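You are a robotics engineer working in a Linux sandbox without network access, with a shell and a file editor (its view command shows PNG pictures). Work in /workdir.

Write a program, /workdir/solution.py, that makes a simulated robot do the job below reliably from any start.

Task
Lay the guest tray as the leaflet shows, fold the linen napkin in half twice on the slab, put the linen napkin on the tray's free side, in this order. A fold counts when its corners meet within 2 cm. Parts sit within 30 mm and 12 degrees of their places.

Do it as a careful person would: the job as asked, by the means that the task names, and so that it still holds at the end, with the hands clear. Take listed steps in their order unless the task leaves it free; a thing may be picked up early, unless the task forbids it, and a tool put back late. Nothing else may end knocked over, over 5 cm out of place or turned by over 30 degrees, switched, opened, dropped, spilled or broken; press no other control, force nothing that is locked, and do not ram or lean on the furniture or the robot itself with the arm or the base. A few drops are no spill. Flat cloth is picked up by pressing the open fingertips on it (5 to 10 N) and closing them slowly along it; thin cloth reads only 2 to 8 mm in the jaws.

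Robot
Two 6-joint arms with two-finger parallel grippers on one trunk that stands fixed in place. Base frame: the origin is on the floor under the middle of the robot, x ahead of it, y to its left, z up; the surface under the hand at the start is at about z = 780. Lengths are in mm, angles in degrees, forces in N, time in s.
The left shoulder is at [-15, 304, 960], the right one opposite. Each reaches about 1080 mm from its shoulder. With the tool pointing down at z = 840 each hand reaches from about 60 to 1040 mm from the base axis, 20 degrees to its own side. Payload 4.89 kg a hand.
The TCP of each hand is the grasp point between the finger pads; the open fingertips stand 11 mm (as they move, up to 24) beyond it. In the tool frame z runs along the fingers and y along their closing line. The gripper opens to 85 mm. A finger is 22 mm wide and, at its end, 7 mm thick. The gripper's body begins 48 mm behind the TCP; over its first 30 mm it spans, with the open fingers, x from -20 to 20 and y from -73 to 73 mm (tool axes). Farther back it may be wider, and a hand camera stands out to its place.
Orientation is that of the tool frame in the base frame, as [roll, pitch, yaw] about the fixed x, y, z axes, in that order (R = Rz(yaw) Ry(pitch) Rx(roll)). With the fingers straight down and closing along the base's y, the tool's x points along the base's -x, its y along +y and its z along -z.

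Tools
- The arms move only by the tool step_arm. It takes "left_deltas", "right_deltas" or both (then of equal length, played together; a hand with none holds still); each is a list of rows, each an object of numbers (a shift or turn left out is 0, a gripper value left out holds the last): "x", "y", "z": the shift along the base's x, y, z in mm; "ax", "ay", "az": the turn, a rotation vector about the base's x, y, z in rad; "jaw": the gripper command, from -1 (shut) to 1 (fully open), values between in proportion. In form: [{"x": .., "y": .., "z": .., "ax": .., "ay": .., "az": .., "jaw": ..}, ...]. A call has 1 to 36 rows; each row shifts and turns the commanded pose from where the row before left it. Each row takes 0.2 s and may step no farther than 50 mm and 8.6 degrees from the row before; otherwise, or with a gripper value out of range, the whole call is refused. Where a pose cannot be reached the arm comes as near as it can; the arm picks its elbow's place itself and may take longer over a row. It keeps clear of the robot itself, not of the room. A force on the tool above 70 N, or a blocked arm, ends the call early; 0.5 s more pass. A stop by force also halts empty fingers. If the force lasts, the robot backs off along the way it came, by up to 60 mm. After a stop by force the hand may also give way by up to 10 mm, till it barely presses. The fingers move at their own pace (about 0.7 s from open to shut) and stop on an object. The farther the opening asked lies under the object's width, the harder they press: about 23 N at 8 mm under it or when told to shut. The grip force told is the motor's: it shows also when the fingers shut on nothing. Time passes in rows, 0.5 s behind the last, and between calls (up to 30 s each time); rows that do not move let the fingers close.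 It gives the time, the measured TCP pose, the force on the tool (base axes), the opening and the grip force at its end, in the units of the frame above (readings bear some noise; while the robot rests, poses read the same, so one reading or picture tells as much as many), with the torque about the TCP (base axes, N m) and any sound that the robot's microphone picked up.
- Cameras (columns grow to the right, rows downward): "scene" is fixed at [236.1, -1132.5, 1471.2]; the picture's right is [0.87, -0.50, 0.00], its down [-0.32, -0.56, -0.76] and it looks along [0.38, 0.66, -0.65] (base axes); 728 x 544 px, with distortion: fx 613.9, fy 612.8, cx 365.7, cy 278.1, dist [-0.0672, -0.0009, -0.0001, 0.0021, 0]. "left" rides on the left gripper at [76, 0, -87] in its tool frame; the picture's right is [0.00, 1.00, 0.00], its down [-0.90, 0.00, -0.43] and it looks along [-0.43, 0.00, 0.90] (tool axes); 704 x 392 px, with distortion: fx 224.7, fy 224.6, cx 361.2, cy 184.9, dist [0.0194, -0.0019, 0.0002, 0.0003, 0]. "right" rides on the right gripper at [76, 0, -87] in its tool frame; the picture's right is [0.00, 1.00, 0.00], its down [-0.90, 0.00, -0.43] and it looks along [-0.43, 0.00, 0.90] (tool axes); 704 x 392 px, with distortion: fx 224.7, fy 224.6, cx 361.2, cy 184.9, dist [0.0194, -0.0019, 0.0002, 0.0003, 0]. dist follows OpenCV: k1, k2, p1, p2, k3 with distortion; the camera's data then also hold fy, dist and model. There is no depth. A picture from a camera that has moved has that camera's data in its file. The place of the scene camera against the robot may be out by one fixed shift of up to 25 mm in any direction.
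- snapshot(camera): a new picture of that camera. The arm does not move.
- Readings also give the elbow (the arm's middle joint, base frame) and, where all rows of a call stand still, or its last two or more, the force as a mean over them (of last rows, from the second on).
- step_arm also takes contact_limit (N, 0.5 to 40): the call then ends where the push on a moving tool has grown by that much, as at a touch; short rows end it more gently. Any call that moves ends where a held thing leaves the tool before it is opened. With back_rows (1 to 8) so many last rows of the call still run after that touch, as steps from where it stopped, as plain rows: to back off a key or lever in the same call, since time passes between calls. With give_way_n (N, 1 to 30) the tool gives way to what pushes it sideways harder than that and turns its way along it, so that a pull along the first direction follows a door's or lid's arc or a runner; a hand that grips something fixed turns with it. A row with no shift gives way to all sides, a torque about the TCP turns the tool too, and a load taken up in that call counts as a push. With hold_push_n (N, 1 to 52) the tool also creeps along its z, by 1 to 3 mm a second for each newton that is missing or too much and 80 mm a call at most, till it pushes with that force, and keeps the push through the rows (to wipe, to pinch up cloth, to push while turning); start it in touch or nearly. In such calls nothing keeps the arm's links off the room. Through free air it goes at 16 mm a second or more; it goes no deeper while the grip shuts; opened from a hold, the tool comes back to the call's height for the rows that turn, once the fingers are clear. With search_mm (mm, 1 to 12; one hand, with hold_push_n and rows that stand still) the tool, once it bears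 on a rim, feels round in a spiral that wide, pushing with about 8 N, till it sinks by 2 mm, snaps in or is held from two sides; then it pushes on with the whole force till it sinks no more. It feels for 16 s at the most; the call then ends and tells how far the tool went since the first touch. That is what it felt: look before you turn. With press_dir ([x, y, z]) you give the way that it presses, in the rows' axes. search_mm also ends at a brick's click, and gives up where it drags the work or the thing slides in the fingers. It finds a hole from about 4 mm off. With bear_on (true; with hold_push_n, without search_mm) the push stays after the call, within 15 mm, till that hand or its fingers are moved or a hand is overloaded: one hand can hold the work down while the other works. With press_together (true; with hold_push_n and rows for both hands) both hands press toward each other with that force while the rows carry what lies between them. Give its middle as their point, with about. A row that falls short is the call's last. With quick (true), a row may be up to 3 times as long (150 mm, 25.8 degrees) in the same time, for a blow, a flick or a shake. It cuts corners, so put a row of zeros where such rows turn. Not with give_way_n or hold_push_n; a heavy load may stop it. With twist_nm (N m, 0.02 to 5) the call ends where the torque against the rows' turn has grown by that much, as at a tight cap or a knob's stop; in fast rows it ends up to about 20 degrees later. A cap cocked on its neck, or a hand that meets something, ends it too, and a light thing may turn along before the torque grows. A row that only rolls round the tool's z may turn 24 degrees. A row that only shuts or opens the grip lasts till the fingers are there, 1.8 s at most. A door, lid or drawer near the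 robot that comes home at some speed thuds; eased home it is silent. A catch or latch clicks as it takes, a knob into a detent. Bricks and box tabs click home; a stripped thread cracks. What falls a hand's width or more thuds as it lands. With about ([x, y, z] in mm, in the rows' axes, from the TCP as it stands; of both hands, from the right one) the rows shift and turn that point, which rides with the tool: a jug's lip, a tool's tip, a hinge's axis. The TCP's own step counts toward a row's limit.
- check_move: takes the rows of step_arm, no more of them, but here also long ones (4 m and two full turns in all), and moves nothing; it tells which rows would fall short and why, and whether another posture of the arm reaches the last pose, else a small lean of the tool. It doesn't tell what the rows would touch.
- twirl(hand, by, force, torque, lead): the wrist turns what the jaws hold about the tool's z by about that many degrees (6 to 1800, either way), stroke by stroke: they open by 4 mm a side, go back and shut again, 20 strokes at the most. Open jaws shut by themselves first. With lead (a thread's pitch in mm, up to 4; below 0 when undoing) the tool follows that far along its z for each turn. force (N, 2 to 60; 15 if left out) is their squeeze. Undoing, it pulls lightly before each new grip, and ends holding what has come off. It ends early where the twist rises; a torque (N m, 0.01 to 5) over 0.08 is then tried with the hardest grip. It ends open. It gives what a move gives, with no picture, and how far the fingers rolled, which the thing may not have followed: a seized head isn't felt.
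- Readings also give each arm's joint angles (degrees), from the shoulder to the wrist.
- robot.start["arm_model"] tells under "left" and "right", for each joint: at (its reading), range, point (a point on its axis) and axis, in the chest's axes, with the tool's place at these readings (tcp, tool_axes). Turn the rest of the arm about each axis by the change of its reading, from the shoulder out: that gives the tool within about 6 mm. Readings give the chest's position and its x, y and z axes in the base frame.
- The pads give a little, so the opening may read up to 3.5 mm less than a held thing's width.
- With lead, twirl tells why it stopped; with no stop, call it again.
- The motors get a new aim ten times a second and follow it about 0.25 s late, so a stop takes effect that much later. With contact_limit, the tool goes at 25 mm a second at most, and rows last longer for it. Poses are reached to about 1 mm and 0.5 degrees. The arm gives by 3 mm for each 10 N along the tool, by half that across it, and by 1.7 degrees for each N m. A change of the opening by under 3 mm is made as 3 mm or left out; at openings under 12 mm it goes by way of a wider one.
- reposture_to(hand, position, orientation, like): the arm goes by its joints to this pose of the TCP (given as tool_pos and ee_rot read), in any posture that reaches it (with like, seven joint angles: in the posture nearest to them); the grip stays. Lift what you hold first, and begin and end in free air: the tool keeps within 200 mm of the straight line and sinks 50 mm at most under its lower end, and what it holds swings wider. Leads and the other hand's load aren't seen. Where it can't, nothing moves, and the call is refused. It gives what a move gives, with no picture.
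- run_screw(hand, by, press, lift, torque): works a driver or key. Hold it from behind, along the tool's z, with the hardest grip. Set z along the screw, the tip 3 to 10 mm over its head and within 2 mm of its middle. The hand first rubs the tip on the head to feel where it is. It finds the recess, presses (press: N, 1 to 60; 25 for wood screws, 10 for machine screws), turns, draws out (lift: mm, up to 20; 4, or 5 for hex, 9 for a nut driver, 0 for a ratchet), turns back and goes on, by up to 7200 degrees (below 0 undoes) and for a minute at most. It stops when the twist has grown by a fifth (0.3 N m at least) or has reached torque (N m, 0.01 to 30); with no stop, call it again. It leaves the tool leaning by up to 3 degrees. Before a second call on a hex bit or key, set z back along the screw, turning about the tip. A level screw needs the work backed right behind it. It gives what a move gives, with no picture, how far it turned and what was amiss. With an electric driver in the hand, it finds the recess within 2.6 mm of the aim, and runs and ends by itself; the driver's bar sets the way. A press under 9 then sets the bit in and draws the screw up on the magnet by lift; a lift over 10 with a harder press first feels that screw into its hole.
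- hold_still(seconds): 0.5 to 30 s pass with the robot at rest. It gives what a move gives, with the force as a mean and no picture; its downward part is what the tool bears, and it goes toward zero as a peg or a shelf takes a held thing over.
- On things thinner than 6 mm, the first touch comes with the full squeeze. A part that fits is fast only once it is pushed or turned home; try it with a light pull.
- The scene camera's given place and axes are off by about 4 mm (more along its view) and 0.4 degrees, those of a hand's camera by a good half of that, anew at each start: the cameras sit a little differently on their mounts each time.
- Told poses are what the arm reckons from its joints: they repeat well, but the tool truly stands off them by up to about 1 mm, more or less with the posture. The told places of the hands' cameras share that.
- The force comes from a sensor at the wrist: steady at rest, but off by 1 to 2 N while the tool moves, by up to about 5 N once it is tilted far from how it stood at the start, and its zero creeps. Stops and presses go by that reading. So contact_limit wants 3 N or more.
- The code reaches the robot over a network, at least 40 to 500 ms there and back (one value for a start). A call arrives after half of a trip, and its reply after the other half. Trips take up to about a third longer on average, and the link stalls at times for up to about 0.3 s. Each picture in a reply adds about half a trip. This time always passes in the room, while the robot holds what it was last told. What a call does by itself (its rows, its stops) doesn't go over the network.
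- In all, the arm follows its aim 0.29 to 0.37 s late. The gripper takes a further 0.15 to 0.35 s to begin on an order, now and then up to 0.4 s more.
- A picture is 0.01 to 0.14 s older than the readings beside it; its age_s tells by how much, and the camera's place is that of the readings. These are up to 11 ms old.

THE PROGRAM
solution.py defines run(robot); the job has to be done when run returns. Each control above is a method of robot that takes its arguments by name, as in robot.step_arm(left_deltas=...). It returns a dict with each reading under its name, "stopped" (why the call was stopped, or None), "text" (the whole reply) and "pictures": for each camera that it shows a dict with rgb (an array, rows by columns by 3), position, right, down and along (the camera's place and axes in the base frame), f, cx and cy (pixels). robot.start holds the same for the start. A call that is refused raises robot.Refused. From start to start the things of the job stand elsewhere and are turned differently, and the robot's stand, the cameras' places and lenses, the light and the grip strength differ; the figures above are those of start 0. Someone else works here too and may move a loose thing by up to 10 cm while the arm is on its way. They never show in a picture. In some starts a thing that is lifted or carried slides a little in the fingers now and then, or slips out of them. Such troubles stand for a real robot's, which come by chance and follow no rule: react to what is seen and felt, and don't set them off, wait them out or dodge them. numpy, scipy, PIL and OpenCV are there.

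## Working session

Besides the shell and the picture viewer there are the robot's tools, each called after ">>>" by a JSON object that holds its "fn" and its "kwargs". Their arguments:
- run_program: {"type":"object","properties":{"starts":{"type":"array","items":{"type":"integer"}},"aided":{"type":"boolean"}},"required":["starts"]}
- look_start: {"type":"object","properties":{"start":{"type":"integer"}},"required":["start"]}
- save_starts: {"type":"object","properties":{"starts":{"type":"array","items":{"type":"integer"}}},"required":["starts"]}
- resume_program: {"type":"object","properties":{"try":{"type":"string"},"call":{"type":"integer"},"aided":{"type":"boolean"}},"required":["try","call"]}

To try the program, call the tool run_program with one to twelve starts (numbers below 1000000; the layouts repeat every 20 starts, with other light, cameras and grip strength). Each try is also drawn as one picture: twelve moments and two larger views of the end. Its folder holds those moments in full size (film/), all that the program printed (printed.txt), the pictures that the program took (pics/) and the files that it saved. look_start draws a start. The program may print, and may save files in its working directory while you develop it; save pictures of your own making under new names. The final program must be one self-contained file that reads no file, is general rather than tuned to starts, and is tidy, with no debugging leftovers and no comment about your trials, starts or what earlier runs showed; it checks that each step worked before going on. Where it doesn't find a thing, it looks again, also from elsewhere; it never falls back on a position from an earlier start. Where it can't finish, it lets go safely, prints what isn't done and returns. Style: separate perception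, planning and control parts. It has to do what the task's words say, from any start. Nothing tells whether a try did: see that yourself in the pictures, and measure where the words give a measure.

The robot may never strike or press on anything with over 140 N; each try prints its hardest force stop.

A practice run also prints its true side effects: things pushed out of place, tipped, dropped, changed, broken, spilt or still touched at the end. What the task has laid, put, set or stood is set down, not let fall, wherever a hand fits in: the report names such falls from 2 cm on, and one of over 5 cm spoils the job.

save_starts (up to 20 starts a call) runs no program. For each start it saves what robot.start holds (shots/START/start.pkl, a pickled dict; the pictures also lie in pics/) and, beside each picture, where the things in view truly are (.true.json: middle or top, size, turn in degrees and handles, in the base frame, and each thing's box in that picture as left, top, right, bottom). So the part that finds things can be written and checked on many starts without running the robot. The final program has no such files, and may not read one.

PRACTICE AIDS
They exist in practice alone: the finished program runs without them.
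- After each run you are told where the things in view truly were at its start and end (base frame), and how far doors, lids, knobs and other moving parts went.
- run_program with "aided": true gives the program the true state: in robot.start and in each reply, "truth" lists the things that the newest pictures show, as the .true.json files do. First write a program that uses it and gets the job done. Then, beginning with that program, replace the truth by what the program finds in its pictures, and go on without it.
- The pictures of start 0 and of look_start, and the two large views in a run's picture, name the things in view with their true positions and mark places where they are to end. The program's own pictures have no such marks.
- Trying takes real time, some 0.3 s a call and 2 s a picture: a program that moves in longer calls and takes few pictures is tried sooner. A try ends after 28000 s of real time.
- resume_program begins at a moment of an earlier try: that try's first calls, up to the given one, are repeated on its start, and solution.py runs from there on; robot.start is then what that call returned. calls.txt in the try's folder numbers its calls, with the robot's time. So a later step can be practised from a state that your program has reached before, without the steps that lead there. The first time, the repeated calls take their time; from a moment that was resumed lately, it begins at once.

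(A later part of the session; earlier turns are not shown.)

View /workdir/tmp/a.png

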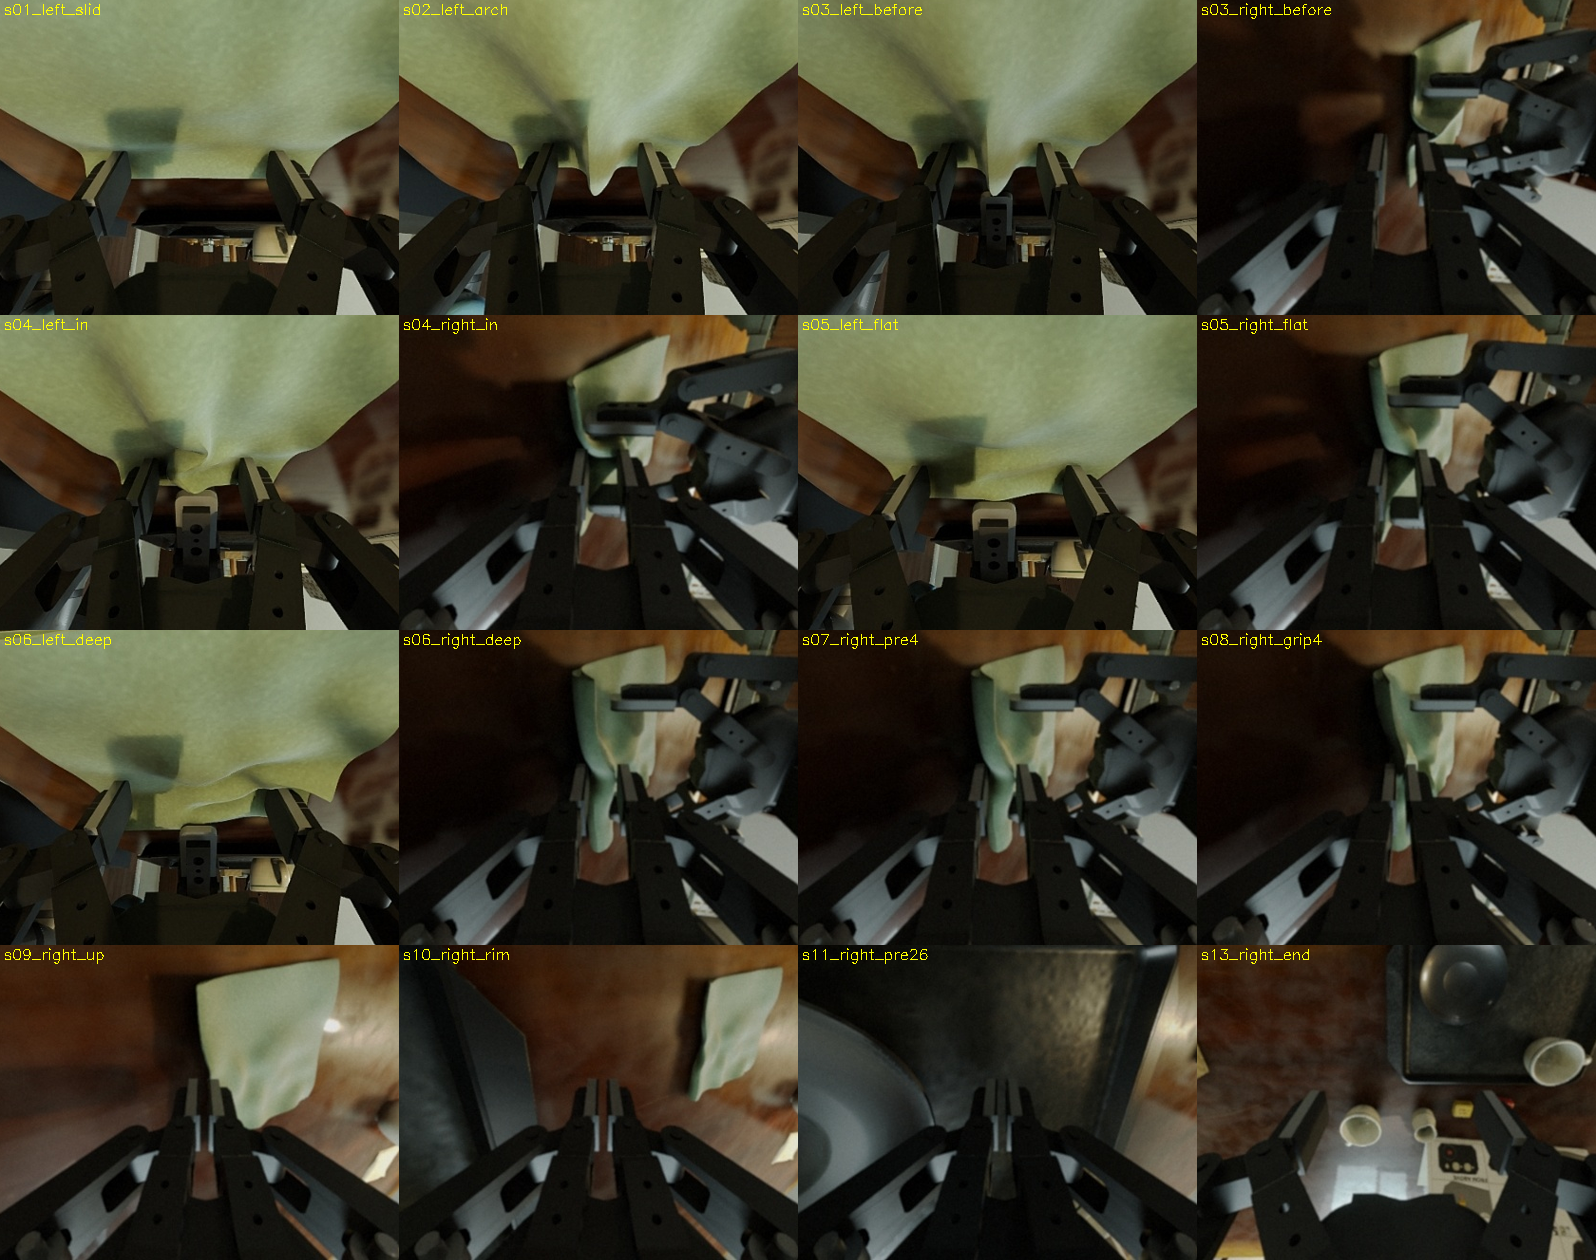

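```bash
cd /workdir; ls src dev; wc -l src/*
```

```text
dev:
arms.py
base0.py
base1.py
big.py
c1.py
c2.py
d1.py
e1.py
e2.py
e3.py
ev.py
exp.py
fold.py
geo.py
grip2.py
k1.py
mont.py
mont2.py
ortho.py
pairs.py
pt.py
seq.py
shots.py
st.py
sub.py
tc.py
tc2.py
tk.py
variants.py
wrap.py
zoom.py

src:
a_common.py
b_perception.py
c_cloth_view.py
d_planning.py
e_cloth_plan.py
f_control.py
g_tray.py
h_napkin.py
  104 src/a_common.py
  220 src/b_perception.py
   95 src/c_cloth_view.py
  246 src/d_planning.py
  223 src/e_cloth_plan.py
  119 src/f_control.py
  207 src/g_tray.py
  205 src/h_napkin.py
 1419 total
```

```bash
cd /workdir; cat src/a_common.py src/f_control.py
```

```text
"""Lay the guest tray, fold the linen napkin twice on the slab and put it on the tray.

Lengths are in mm, angles in degrees, places in the robot's base frame. A hand pose is
[x, y, z, yaw, lean_x, lean_y]: the tool points down, is turned by yaw, and its fingers then
lean toward (lean_x, lean_y) by the length of that vector.
"""
from dataclasses import dataclass, replace
from itertools import product

import cv2
import numpy as np
from scipy.sparse.csgraph import shortest_path
from scipy.spatial.transform import Rotation

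SLAB = 780.0
UP = np.array([0.0, 0.0, 1.0])
HANDS = ("left", "right")


class Failure(Exception):
    """A step of the job cannot be done."""


# ---------------------------------------------------------------- geometry

def wrap(angle, period=360):
    return (angle + period / 2) % period - period / 2


def towards(angle):
    return np.stack([np.cos(np.radians(angle)), np.sin(np.radians(angle))], -1)


def bearing(vector):
    return np.degrees(np.arctan2(vector[1], vector[0]))


def length(vector):
    return np.linalg.norm(vector, axis=-1)


def at_height(xy, z):
    xy = np.asarray(xy, float)[..., :2]
    return np.concatenate([xy, np.broadcast_to(z, xy.shape[:-1])[..., None]], -1)


def pose(xy, z, yaw=0.0, lean=(0.0, 0.0)):
    return np.array([xy[0], xy[1], z, yaw, lean[0], lean[1]], float)


def tool_axes(p):
    """The tool's x, y and z axes as columns."""
    c, s = towards(p[3])
    upright = np.array([[-c, -s, 0.0], [-s, c, 0.0], [0.0, 0.0, -1.0]])
    return cv2.Rodrigues(np.radians([p[5], -p[4], 0.0]))[0] @ upright


def shifted(p, shift):
    return p + np.r_[shift, 0.0, 0.0, 0.0]


def raised(p, rise):
    return shifted(p, rise * UP)


def at_level(p, z):
    return raised(p, z - p[2])


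def drawn_back(p, distance):
    return shifted(p, -distance * tool_axes(p)[:, 2])


def finger_reach(opening):
    """How far the fingertips stand beyond the TCP."""
    return np.sqrt(57.5 ** 2 - (opening / 2 - 5.5) ** 2) - 33


def tip_pose(xy, z, yaw, lean=(0.0, 0.0), opening=0.0):
    """The pose that has the fingertips at the given point."""
    return drawn_back(pose(xy, z, yaw, lean), finger_reach(opening))


def fingertips(p):
    """Where the shut fingertips are, seen from above."""
    return drawn_back(p, -finger_reach(0))[:2]


@dataclass
class Thing:
    """An object as seen. Its turn points along its handle, its spout or its long side."""
    kind: str
    xy: np.ndarray
    turn: float = 0.0
    foot: float = SLAB
    score: float = 1.0

    def point(self, u, v):
        return self.xy + u * towards(self.turn) + v * towards(self.turn + 90)

    def local(self, xy):
        return (xy - self.xy) @ np.stack([towards(self.turn), towards(self.turn + 90)], -1)


# ---------------------------------------------------------------- control

def jaw(opening):
    return float(np.clip(opening / 42.5 - 1, -1, 1))


def row(shift=(0, 0, 0), turn=(0, 0, 0)):
    return dict(zip(("x", "y", "z", "ax", "ay", "az"), map(float, (*shift, *turn))))


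class Arms:
    """Both arms, with their latest readings."""

    def __init__(self, robot):
        self.robot, self.readings = robot, robot.start
        self.camera_offsets = {hand: np.zeros(3) for hand in HANDS}

    def pose(self, hand):
        axes = Rotation.from_euler("xyz", self.readings[f"{hand}_ee_rot"], degrees=True).as_matrix()
        lean = np.degrees(np.arccos(np.clip(-axes[2, 2], -1, 1))) * towards(bearing(axes[:, 2]))
        yaw = -bearing(tool_axes(pose((0, 0), 0, 0, lean)).T @ axes[:, 0])
        joints = self.readings[f"{hand}_joint angles"]
        wound = SIDES[hand] * (joints[6] - joints[0])
        return np.r_[self.readings[f"{hand}_tool_pos"], wound + wrap(yaw - wound), lean]

    def poses(self):
        return {hand: self.pose(hand) for hand in HANDS}

    def opening(self, hand):
        return self.readings[f"{hand}_width"]

    def look(self, hand):
        picture = self.robot.snapshot(camera=hand)["pictures"][hand]
        return View(picture, self.pose(hand), self.opening(hand), self.camera_offsets[hand])

    def send(self, rows, **options):
        """Play the hands' rows; False if something stopped them."""
        for first in range(0, len(next(iter(rows.values()))), 36):
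            self.readings = self.robot.step_arm(**{f"{hand}_deltas": rows[hand][first:first + 36] for hand in rows},
                                                **options)
            if self.readings["stopped"]:
                return False
        return True

    def move(self, paths, step=40, opening=None, **options):
        """Take the hands through their poses together; False if they did not get to the last."""
        cut = in_steps([[self.pose(hand), *path] for hand, path in paths.items()], step, 8)
        rows = {hand: [row(b[:3] - a[:3], Rotation.from_matrix(tool_axes(b) @ tool_axes(a).T).as_rotvec())
                       for a, b in zip(poses, poses[1:])] for hand, poses in zip(paths, cut)}
        for hand in paths if opening is not None else ():
            rows[hand][0]["jaw"] = jaw(opening)
        return self.send(rows, **options) and all(
            length(self.pose(hand)[:3] - path[-1][:3]) < 8 for hand, path in paths.items())

    def grip(self, hands, opening):
        self.send({hand: [{"jaw": jaw(opening)}] for hand in hands})

    def withdraw(self, hands, distance=0.0):
        """Draw the fingers back along themselves, then up to the travelling level."""
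        backs = {hand: drawn_back(self.pose(hand), distance) for hand in hands}
        self.move({hand: [p, at_level(p, max(p[2], TRAVEL_LEVEL))] for hand, p in backs.items()}, step=25)

    def travel(self, goals, things, opening=85, rest=True):
        """Bring empty hands to their poses; a hand that has none goes to rest, or else stays."""
        resting = {hand: resting_pose(hand) for hand in HANDS if rest and hand not in goals}
        paths, room = transit(self.poses(), goals | resting, things, opening)
        if room < 4 and resting and goals:
            self.move(transit(self.poses(), resting, things, opening)[0])
            paths, room = transit(self.poses(), goals, things, opening)
        return self.move(paths, opening=opening)

    def press(self, rows, force=8):
        """Come down on cloth, and play the hands' rows while pressing on it."""
        for part in ({hand: [row()] * 5 for hand in rows}, rows):
            self.send(part, hold_push_n=force, press_dir=[0, 0, -1])

    def bite(self, shifts, shut):
        """Press the open fingertips on cloth, shift them and close them along it, which raises a ridge."""
        closing = [{"jaw": jaw(opening)} for opening in np.linspace(BITE - 4, 12, 6)]
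        closing += [{"jaw": jaw(0)}] if shut else [row()] * 2
        self.press({hand: [row(at_height(shift / 3, 0.0))] * 3 + closing for hand, shift in shifts.items()})
        self.send({hand: [row(3 * UP), row(), row()] for hand in shifts})

    def pinch(self, shifts):
        """Take hold of one ply, with a second bite for a hand that hardly has any; True if all hold it."""
        self.bite(shifts, True)
        self.grip(shifts, 0)
        weak = {hand: np.zeros(2) for hand in shifts if self.opening(hand) < 1.3}
        if weak:
            self.send({hand: [row(2 * UP), {"jaw": jaw(BITE)}] for hand in weak})
            self.bite(weak, True)
            self.grip(weak, 0)
        return self.holding(shifts)

    def gather(self, shifts):
        """Take hold of two plies: two short bites keep them together in one ridge."""
        self.bite(shifts, False)
        self.send({hand: [row(2 * UP), row(), {"jaw": jaw(BITE + 2)}] for hand in shifts})
        self.bite(shifts, False)
        return self.clasp(shifts, 1.2)

    def clasp(self, hands, force):
        """Close on a ridge with no more than about this force, as a hard squeeze wedges its inner ply out."""
        for opening in (4.8, 4.0, 3.2, 2.4):
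            self.grip(hands, opening)
            hands = [hand for hand in hands if self.readings[f"{hand}_grip_force"] < force]
            if not hands:
                return True
        return False

    def holding(self, hands):
        return all(0.6 < self.opening(hand) < 16 for hand in hands)

    def smooth(self, shifts, first, last, force=8):
        """Press the fingertips on cloth and open them along it, while the hands shift."""
        openings = np.linspace(first + 14, last, int((last - first) / 6))
        self.press({hand: [dict(row(at_height(shift / len(openings), 0.0)), jaw=jaw(opening)) for opening in openings]
                    + [row()] * 3 for hand, shift in shifts.items()}, force)
```

```bash
cd /workdir; cat src/h_napkin.py
```

```text
# ---------------------------------------------------------------- the job: the napkin

class Napkin:
    """Spreads, folds and serves the napkin, and looks at it after every move."""

    def __init__(self, arms, table):
        self.arms, self.table = arms, table
        self.seen, self.last = None, None

    @property
    def things(self):
        return self.table.things("napkin")

    @property
    def bench(self):
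        return bench_of(self.table.tray)

    def look(self, xy, distance=400, **manner):
        table = self.table
        for _ in range(3):
            foot, ground = (TRAY_FLOOR, table.on_tray) if table.on_tray(xy) else (SLAB, table.is_slab)
            seen = napkin_silhouette(table.look_at(xy, distance, ahead=0.17, **manner), xy, 300, foot, ground)
            if seen and seen.whole:
                break
            if not seen:
                table.overviews.clear()
                table.search("napkin", xy)
            xy, distance = seen.centre if seen else table.known["napkin"].xy, 470
        if not seen:
            raise Failure("the napkin is not to be seen")
        self.seen, table.known["napkin"] = seen, Thing("napkin", seen.centre)
        return seen

    def measure(self):
        """The napkin's rectangle from two opposite sides, which cancels the camera's offset."""
        (first, half), (second, other_half) = (self.look(self.seen.centre, 380, hand="left", yaw=yaw).rectangle()
                                               for yaw in (90, -90))
        turn = first.turn + wrap(second.turn - first.turn, 90) / 2
        return replace(first, xy=(first.xy + second.xy) / 2, turn=turn), (half + other_half) / 2

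    def carry(self, drape, stretch=False):
        """Pinch, lift and lay the cloth. Returns the hands that laid it and still hold it."""
        arms, hands = self.arms, list(drape.grips)

        def follow(way, **options):
            return arms.move({hand: [poses[hand] for poses in way] for hand in hands}, **options)

        if not arms.travel(drape.hover(SLAB + 70), self.things, BITE):
            return []
        follow([drape.hover(SLAB + 6)], step=20)
        if not (arms.pinch if drape.plies == 1 else arms.gather)(drape.slackening()):
            return []
        more = -drape.slack
        if not (follow(drape.lifting(more)[:1], step=20) and arms.holding(hands)):
            follow([drape.poses(drape.middle, SLAB + 12, 0, more)], step=20)
            return []
        if follow(drape.lifting(more)[1:], step=30) and arms.holding(hands) and stretch:
            follow(drape.lifting(345 - drape.span)[-1:], step=1.6, contact_limit=3.5)
            more = length(fingertips(arms.pose(hands[0])) - fingertips(arms.pose(hands[1]))) - drape.span - 8
            follow(drape.lifting(more)[-1:])
        for _ in hands:
            if not any(arms.holding([hand]) for hand in hands) or follow(drape.laying(more), step=22):
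                break
        return [hand for hand in hands if arms.holding([hand])]

    def set_tips_down(self, hands, centre):
        """Set held tips down moving inward, and stroke them out, so that they are not tucked under."""
        paths, shifts = {}, {}
        for hand in hands:
            p = self.arms.pose(hand)
            tip, closing = fingertips(p), towards(p[3] + 90)
            out = closing * np.clip(1.5 * (closing @ towards(bearing(tip - centre))), -1, 1)
            lean = towards(p[3]) * (towards(p[3]) @ p[4:])
            paths[hand] = [tip_pose(tip - back * out, SLAB + z, p[3], lean) for back, z in ((0, 18), (14, 5))]
            shifts[hand] = 39 * out
        self.arms.move(paths, step=6)
        self.arms.smooth(shifts, 0, 50)

    def let_go(self, drape, laid):
        self.arms.withdraw(drape.grips, 35)
        self.last = drape if laid else self.last
        self.look(drape.laid_centre if laid else self.seen.centre)

    def lay_out(self, drape):
        holding = self.carry(drape, stretch=len(drape.grips) == 2)
        if holding:
            self.set_tips_down(holding, drape.laid_centre)
        else:
            self.arms.grip(drape.grips, 30)
        self.let_go(drape, bool(holding))

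    def blunt_corners(self, limit):
        """The corners that the cloth does not fill, each with its gap."""
        corners = corners_of(*self.seen.rectangle())
        return [(corner, gap) for corner, gap in zip(corners, self.seen.gaps(corners)) if gap > limit]

    def stroke(self, corner, inset, opening):
        inward = bearing(self.seen.centre - corner)
        for hand, above in plan_stroke(corner + inset * towards(inward), inward, self.things).items():
            self.arms.travel({hand: above}, self.things, opening)
            self.arms.move({hand: [raised(above, -62)]}, step=20)
            self.arms.smooth({hand: max(inset - 42, 10) * towards(inward + 180)}, opening, 70, 6)
            self.arms.withdraw([hand], 30)

    def iron(self):
        """Stroke curled corners out; True if all of them then show."""
        for inset, opening, limit in ((52, 0, 7), (40, 26, 9), (35, 0, 9)):
            corners = self.blunt_corners(limit)
            for corner, gap in corners:
                self.stroke(corner, max(inset, 2 * gap + 10), opening)
            if corners:
                self.look(self.seen.centre)
            if not self.lies_open() or self.blunt_corners(22) and opening:
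                return False
        return not self.blunt_corners(12)

    def lies_open(self):
        return self.seen.area > 0.86 * NAPKIN ** 2 and self.seen.rectangle()[1][1] > NAPKIN / 2 - 12

    def tips_toward(self, direction):
        return sorted(self.seen.tips(), key=lambda tip: tip.angle / 3 - tip.xy @ towards(direction))

    def spread(self):
        """Hang the napkin by tips until it lies open: what trails behind a drape is a true corner."""
        spreads, self.last = 0, None
        for _ in range(16):
            on_bench = self.last and length(self.seen.centre - self.bench) < 200
            if on_bench and self.lies_open() and self.iron():
                return
            drape = plan_turning_over(self.seen, self.bench, self.things) if self.lies_open() else None
            tips = self.tips_toward(self.last.heading + 180 if on_bench else 90)
            if not drape and on_bench and (spreads < 4 or self.seen.area > 0.7 * NAPKIN ** 2):
                drape = plan_spread(self.seen, tips[0], self.bench, self.things)
            spreads = spreads + 1 if drape else 0
            self.lay_out(drape or plan_hang(tips, self.bench, self.things))
        raise Failure("the napkin does not lie open")

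    def has_shape(self, sides, spare, gap):
        """Whether the napkin was last seen as a full rectangle with these sides."""
        excess = 2 * self.seen.rectangle()[1] - sides
        return -16 < excess.min() and excess.max() < spare and not self.blunt_corners(gap)

    def fold_once(self):
        drape = plan_first_fold(*self.measure(), self.last.heading + 180, self.bench, self.things)
        if not drape:
            return False
        holding = self.carry(drape)
        self.arms.grip(HANDS, 30)
        self.let_go(drape, bool(holding))
        return len(holding) == 2 and self.has_shape((NAPKIN, NAPKIN / 2), 12, 14)

    def fold_again(self):
        """Fold the strip, and leave the right hand open round the middle of its fin."""
        arms = self.arms
        self.table.check_tray()
        drape = plan_second_fold(*self.measure(), self.table.tray, self.things)
        if not drape:
            return False
        holding = self.carry(drape)
        if len(holding) == 2:
            beside, upright = plan_handover(drape)
            arms.grip(["right"], 20)
            arms.move({"right": [beside]}, step=8)
            arms.grip(["right"], 14)
            arms.grip(["left"], 20)
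            arms.withdraw(["left"], 50)
            arms.travel({"left": viewpoint("left", drape.laid_centre + (0, 40), 300)}, self.things, rest=False)
            arms.move({"right": [upright]}, step=8)
            self.last = drape
            self.seen = napkin_silhouette(arms.look("left"), drape.laid_centre, 150, SLAB, self.table.is_slab)
            return True
        arms.grip(HANDS, 30)
        self.let_go(drape, bool(holding))
        return False

    def serve(self):
        arms, table = self.arms, self.table
        arms.travel({"left": resting_pose("left")}, self.things, rest=False)
        held = arms.clasp(["right"], 2.5) and arms.move({"right": plan_tow(fingertips(arms.pose("right")), table.tray)}, step=16)
        last = fingertips(arms.pose("right"))
        arms.grip(["right"], 20)
        arms.withdraw(["right"], 50)
        table.check_tray()
        self.look(last - 30 * towards(self.last.heading), 260)
        return held


def run(robot):
    arms = Arms(robot)
    table = Table(arms)
    try:
        table.survey()
        for name in LEAFLET:
            lay_part(arms, table, name)
        napkin = Napkin(arms, table)
        napkin.look(table.known["napkin"].xy, 360)
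        for _ in range(4):
            napkin.spread()
            if napkin.fold_once() and napkin.fold_again() and napkin.serve():
                break
        else:
            raise Failure("the napkin is not on the tray")
    except (Failure, robot.Refused) as trouble:
        print(f"Not finished: {trouble}")
    arms.travel({}, table.things())
```

```bash
cd /workdir; cat src/e_cloth_plan.py
```

```text
# ---------------------------------------------------------------- planning: the napkin

NAPKIN = 275.0
BITE = 40.0
# How much of the twice folded napkin stands between the jaws as a fin, and how the hands then lean.
FIN, FIN_PITCH = 26.0, 30.0


def bench_of(tray):
    """The middle of the slab's stretch left of the tray, which both hands reach."""
    return np.array([max(tray.xy[0] + 35, 545), tray.xy[1] + 460])


def corners_of(box, half):
    return np.array([box.point(*(half * signs)) for signs in ((1, 1), (-1, 1), (-1, -1), (1, -1))])


@dataclass
class Drape:
    """Pinch cloth, lift it, turn it and lay it down, so that it trails behind the hands.

    grips holds each hand's (x, y, yaw). The cloth lies toward `tail` from them and hangs down by
    `hang`. It is laid by moving toward `heading`, dragged by `drag`, until the hands are at `end`,
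    `rest` above the slab. The fingers lean toward each other by `splay`, and back by the two
    `pitches`, at the beginning and at the end of the laying.
    """
    grips: dict
    tail: float
    end: np.ndarray
    heading: float
    hang: float
    drag: float
    height: float = 40
    rest: float = 24
    pitches: tuple = (0, 0)
    splay: float = 0
    slack: float = 0
    plies: int = 1

    @property
    def middle(self):
        return np.mean([grip[:2] for grip in self.grips.values()], 0)

    @property
    def span(self):
        return sum(length(grip[:2] - self.middle) for grip in self.grips.values())

    @property
    def laid_centre(self):
        return self.end - self.hang / 2 * towards(self.heading)

    def poses(self, xy, z, turned, stretch=0.0, pitch=0.0, opening=0.0):
        turn = turned * wrap(self.heading + 180 - self.tail)
        frame, poses = Thing("napkin", xy, turn), {}
        for hand, (x, y, yaw) in self.grips.items():
            offset = (x, y) - self.middle
            point = frame.point(*(offset + stretch / 2 * offset / max(length(offset), 1)))
            lean = self.splay * (xy - point) / max(length(offset), 1) - pitch * towards(self.heading)
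            ridge = towards(yaw + turn)
            free = np.outer(ridge, ridge) if opening else np.eye(2)
            poses[hand] = within_reach(
                hand, lambda more: tip_pose(point, z, yaw + turn, free @ (lean + more), opening), point)
        return poses

    def hover(self, z):
        return self.poses(self.middle, z, 0, opening=BITE)

    def slackening(self):
        """The hands' shifts that leave enough cloth between them for their inner fingers to gather."""
        return {hand: self.slack * (self.middle - grip[:2]) / max(self.span, 1) for hand, grip in self.grips.items()}

    def lifting(self, stretch=0.0):
        top = SLAB + self.hang + self.height
        start = self.end - (self.hang + self.drag + 20) * towards(self.heading)
        return [self.poses(self.middle, SLAB + 60, 0, stretch)] + [
            self.poses(self.middle + (start - self.middle) * share, top, share, stretch, share * self.pitches[0])
            for share in (0, 0.33, 0.67, 1)]

    def laying(self, stretch=0.0):
        heights = self.hang * np.array([1, 0.92, 0.62, 0.25, 0])
        backs = heights + self.drag * np.array([1, 0.7, 0.25, 0.1, 0]) - [0, 0, 12, 12, 0]
        pitches = np.interp((0, 0.1, 0.5, 0.9, 1), (0, 1), self.pitches)
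        return [self.poses(self.end - back * towards(self.heading), SLAB + z, 1, stretch, pitch)
                for back, z, pitch in zip(backs, heights + [12, 0, 0, 0, self.rest], pitches)]

    def merit(self, things):
        """The least room on the way, up to what is ample, and that less a little for turning and leaning."""
        first = self.hover(SLAB + 5)
        slackened = {hand: shifted(first[hand], at_height(shift, 0.0)) for hand, shift in self.slackening().items()}
        room = min(room_at(first, things, BITE), room_at(slackened, things, BITE), 20)
        for poses in self.lifting(-self.slack) + self.laying() if room > 0 else ():
            room = min(room, room_at(poses, things, 0))
        awkward = sum(abs(p[3]) / 60 + length(p[4:]) / 2 for p in first.values())
        askew = abs(wrap(self.heading, 180)) / 10 * (len(first) - 1)
        return room, room - awkward - askew - abs(wrap(self.heading + 180 - self.tail)) / 30


def best_drape(drapes, things, flips=(0, 180)):
    """The best of the drapes, with each hand either way round; None if there is no room for any."""
    options = []
    for drape in drapes:
        for turns in product(flips, repeat=len(drape.grips)):
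            grips = {hand: (x, y, unwound(hand, pose((x, y), SLAB, yaw + turn))[3])
                     for (hand, (x, y, yaw)), turn in zip(drape.grips.items(), turns)}
            room, merit = replace(drape, grips=grips).merit(things)
            if room > 0:
                options.append((merit, replace(drape, grips=grips)))
    return max(options, key=lambda option: option[0])[1] if options else None


def tip_grip(tip):
    """Where a tip of the cloth is pinched, and the yaw that closes the jaws along it."""
    return (*(tip.xy + 30 * towards(tip.inward)), tip.inward + 90)


def plan_hang(tips, bench, things):
    """Lift the cloth by the first tip that a hand can take, and draw it out on the bench."""
    ends = (((-100, 85), 125), ((-100, -105), -125))
    for tip in tips:
        drape = best_drape([Drape({hand: tip_grip(tip)}, tip.inward, bench + end, heading, 345, 25, height=100)
                            for hand in HANDS for end, heading in ends], things)
        if drape:
            return drape
    raise Failure("the napkin is out of reach")


def two_handed(first, second, tails, centre, hang, drag, headings, **manner):
    """Drapes with the two grips, that leave the middle of what hangs near the centre."""
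    return [Drape(dict(zip(hands, (first, second))), tail, centre + (hang / 2 - 15) * towards(heading) + (drag / 4, 0),
                  heading, hang, drag, **manner)
            for hands in (HANDS, HANDS[::-1]) for tail in tails for heading in headings
            if abs(wrap(heading + 180 - tail)) < 100]


def plan_by_tips(first, second, centre, bench, things, over=False):
    """Lift the cloth by two tips and lay it on the bench, with the same face up or turned over."""
    across = bearing(second.xy - first.xy) + 90
    body = (centre - first.xy) @ towards(across)
    tails = [across + turn + 180 * over for turn, sign in ((0, 1), (180, -1)) if sign * body > -20]
    square = replace(second, inward=across + 180 * (abs(wrap(second.inward - across)) > 90))
    for tip, splay in ((second, 0), (second, 14), (square, 14)):
        drape = best_drape(two_handed(tip_grip(first), tip_grip(tip), tails, bench, 238, 45, (0, 180, -25, 25, 155, 205),
                                      splay=splay, slack=np.clip(length(tip.xy - first.xy) - 200, 0, 30)), things)
        if drape:
            return drape
    return None


def plan_spread(seen, anchor, bench, things):
    """Lift the cloth by the anchor tip and one that may be the next corner, or else lies on its hem."""
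    def span(tip):
        return length(tip.xy - anchor.xy)

    tips = [tip for tip in seen.tips(160) if 130 < span(tip) < NAPKIN + 15]
    hems = [tip for tip in tips if span(tip) > NAPKIN - 50 and tip.angle < 140 and seen.bulge(anchor, tip) < 22]
    corners = [tip for tip in tips if tip.angle < 108]
    shoulders = [tip for tip in tips if seen.bulge(anchor, tip) < 14]
    ranked = (sorted(hems, key=lambda tip: tip.angle + seen.bulge(anchor, tip))
              + sorted(corners, key=lambda tip: tip.angle) + sorted(shoulders, key=span)[::-1])
    return next(filter(None, (plan_by_tips(anchor, tip, seen.centre, bench, things) for tip in ranked)), None)


def plan_turning_over(seen, bench, things):
    """Lift the open cloth by its best two corners and lay it the other way up, which brings tucks on top."""
    corners = corners_of(*seen.rectangle())
    gaps, inwards = np.maximum(seen.gaps(corners), 0), bearing((seen.centre - corners).T)
    tips = [Tip(corner + gap * towards(inward), 90, inward, 0) for corner, gap, inward in zip(corners, gaps, inwards)]
    return next(filter(None, (plan_by_tips(tips[i - 1], tips[i], seen.centre, bench, things, over=True)
                              for i in np.argsort(gaps + np.roll(gaps, 1)))), None)


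def plan_stroke(xy, inward, things):
    """The hand, and its pose above the point, that opens its fingertips along a corner's diagonal."""
    drape = best_drape([Drape({hand: (*xy, inward + 90)}, inward, xy + 30 * towards(inward), inward + 180, 20, 0)
                        for hand in HANDS], things)
    return drape.hover(SLAB + 70) if drape else {}


def plan_first_fold(box, half, smooth_side, bench, things):
    """Lift the middle line by its ends and lay both halves down together, the smoother one below."""
    for headings in ((22, 202), (8, 188, 35, 215)):
        drapes = []
        for axis, sign in product((0, 1), (1, -1)):
            line, below = box.turn + 90 * axis, box.turn + 90 * axis + 90 * sign
            smooth = np.cos(np.radians(below - smooth_side))
            middle = box.xy + smooth * (half[1 - axis] - NAPKIN / 2 + 2) * towards(below)
            grips = [(*(middle + end * (half[axis] - 18) * towards(line)), line) for end in (1, -1)]
            drapes += two_handed(*grips, [below + 180], bench, 116, 150, headings, pitches=(0, 10), rest=7)
        drape = (best_drape([drape for drape in drapes if abs(wrap(drape.tail - smooth_side)) > 120], things)
                 or best_drape(drapes, things))
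        if drape:
            return drape
    return None


def plan_second_fold(box, half, tray, things):
    """Lift the strip's middle by its ends, the cameras outward, and lay it in line with the tray's free side."""
    line = wrap(box.turn + 90, 180)
    near, far = (box.xy + end * (half[1] - 18) * towards(line) for end in (-1, 1))
    drapes = [Drape({"right": (*near, line), "left": (*far, line + 180)}, line + 90, tray.point(u, FREE_SIDE[1] + v),
                    tray.turn + askew, NAPKIN / 2 - FIN, drag, rest=16, pitches=(FIN_PITCH,) * 2, splay=15, plies=2)
              for u, v, askew, drag in ((-345, 0, 0, 90), (-320, 0, 0, 70), (-320, 10, 8, 60), (-320, 20, 16, 60))]
    return next(filter(None, (best_drape([drape], things, flips=(0,)) for drape in drapes)), None)


def fin_pose(xy, z, heading, splay=0.0, opening=0.0):
    """The right hand's pose on the fin of a napkin that it tows toward the heading."""
    lean = splay * towards(heading + 90) - FIN_PITCH * towards(heading)
    return tip_pose(xy, SLAB + z, heading + 90, lean, opening)


def plan_handover(drape):
    """The right hand's open jaws at the fin's middle: first clear of the left hand, then upright."""
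    middle = drape.end - 4 * towards(drape.heading + 90)
    return [fin_pose(middle, 17, drape.heading, splay, 20) for splay in (24, 0)]


def plan_tow(start, tray):
    """The low way on which the right hand draws the napkin over the tray's rim onto its free side."""
    first, last = tray.local(start)[0] + 20, FREE_SIDE[0] + NAPKIN / 4 - FIN + 6
    return [fin_pose(tray.point(u, FREE_SIDE[1] - 7), z, tray.turn)
            for u, z in ((first, 20), (-255, 40), (-120, 40), (last - 25, 24), (last, 17))]
```

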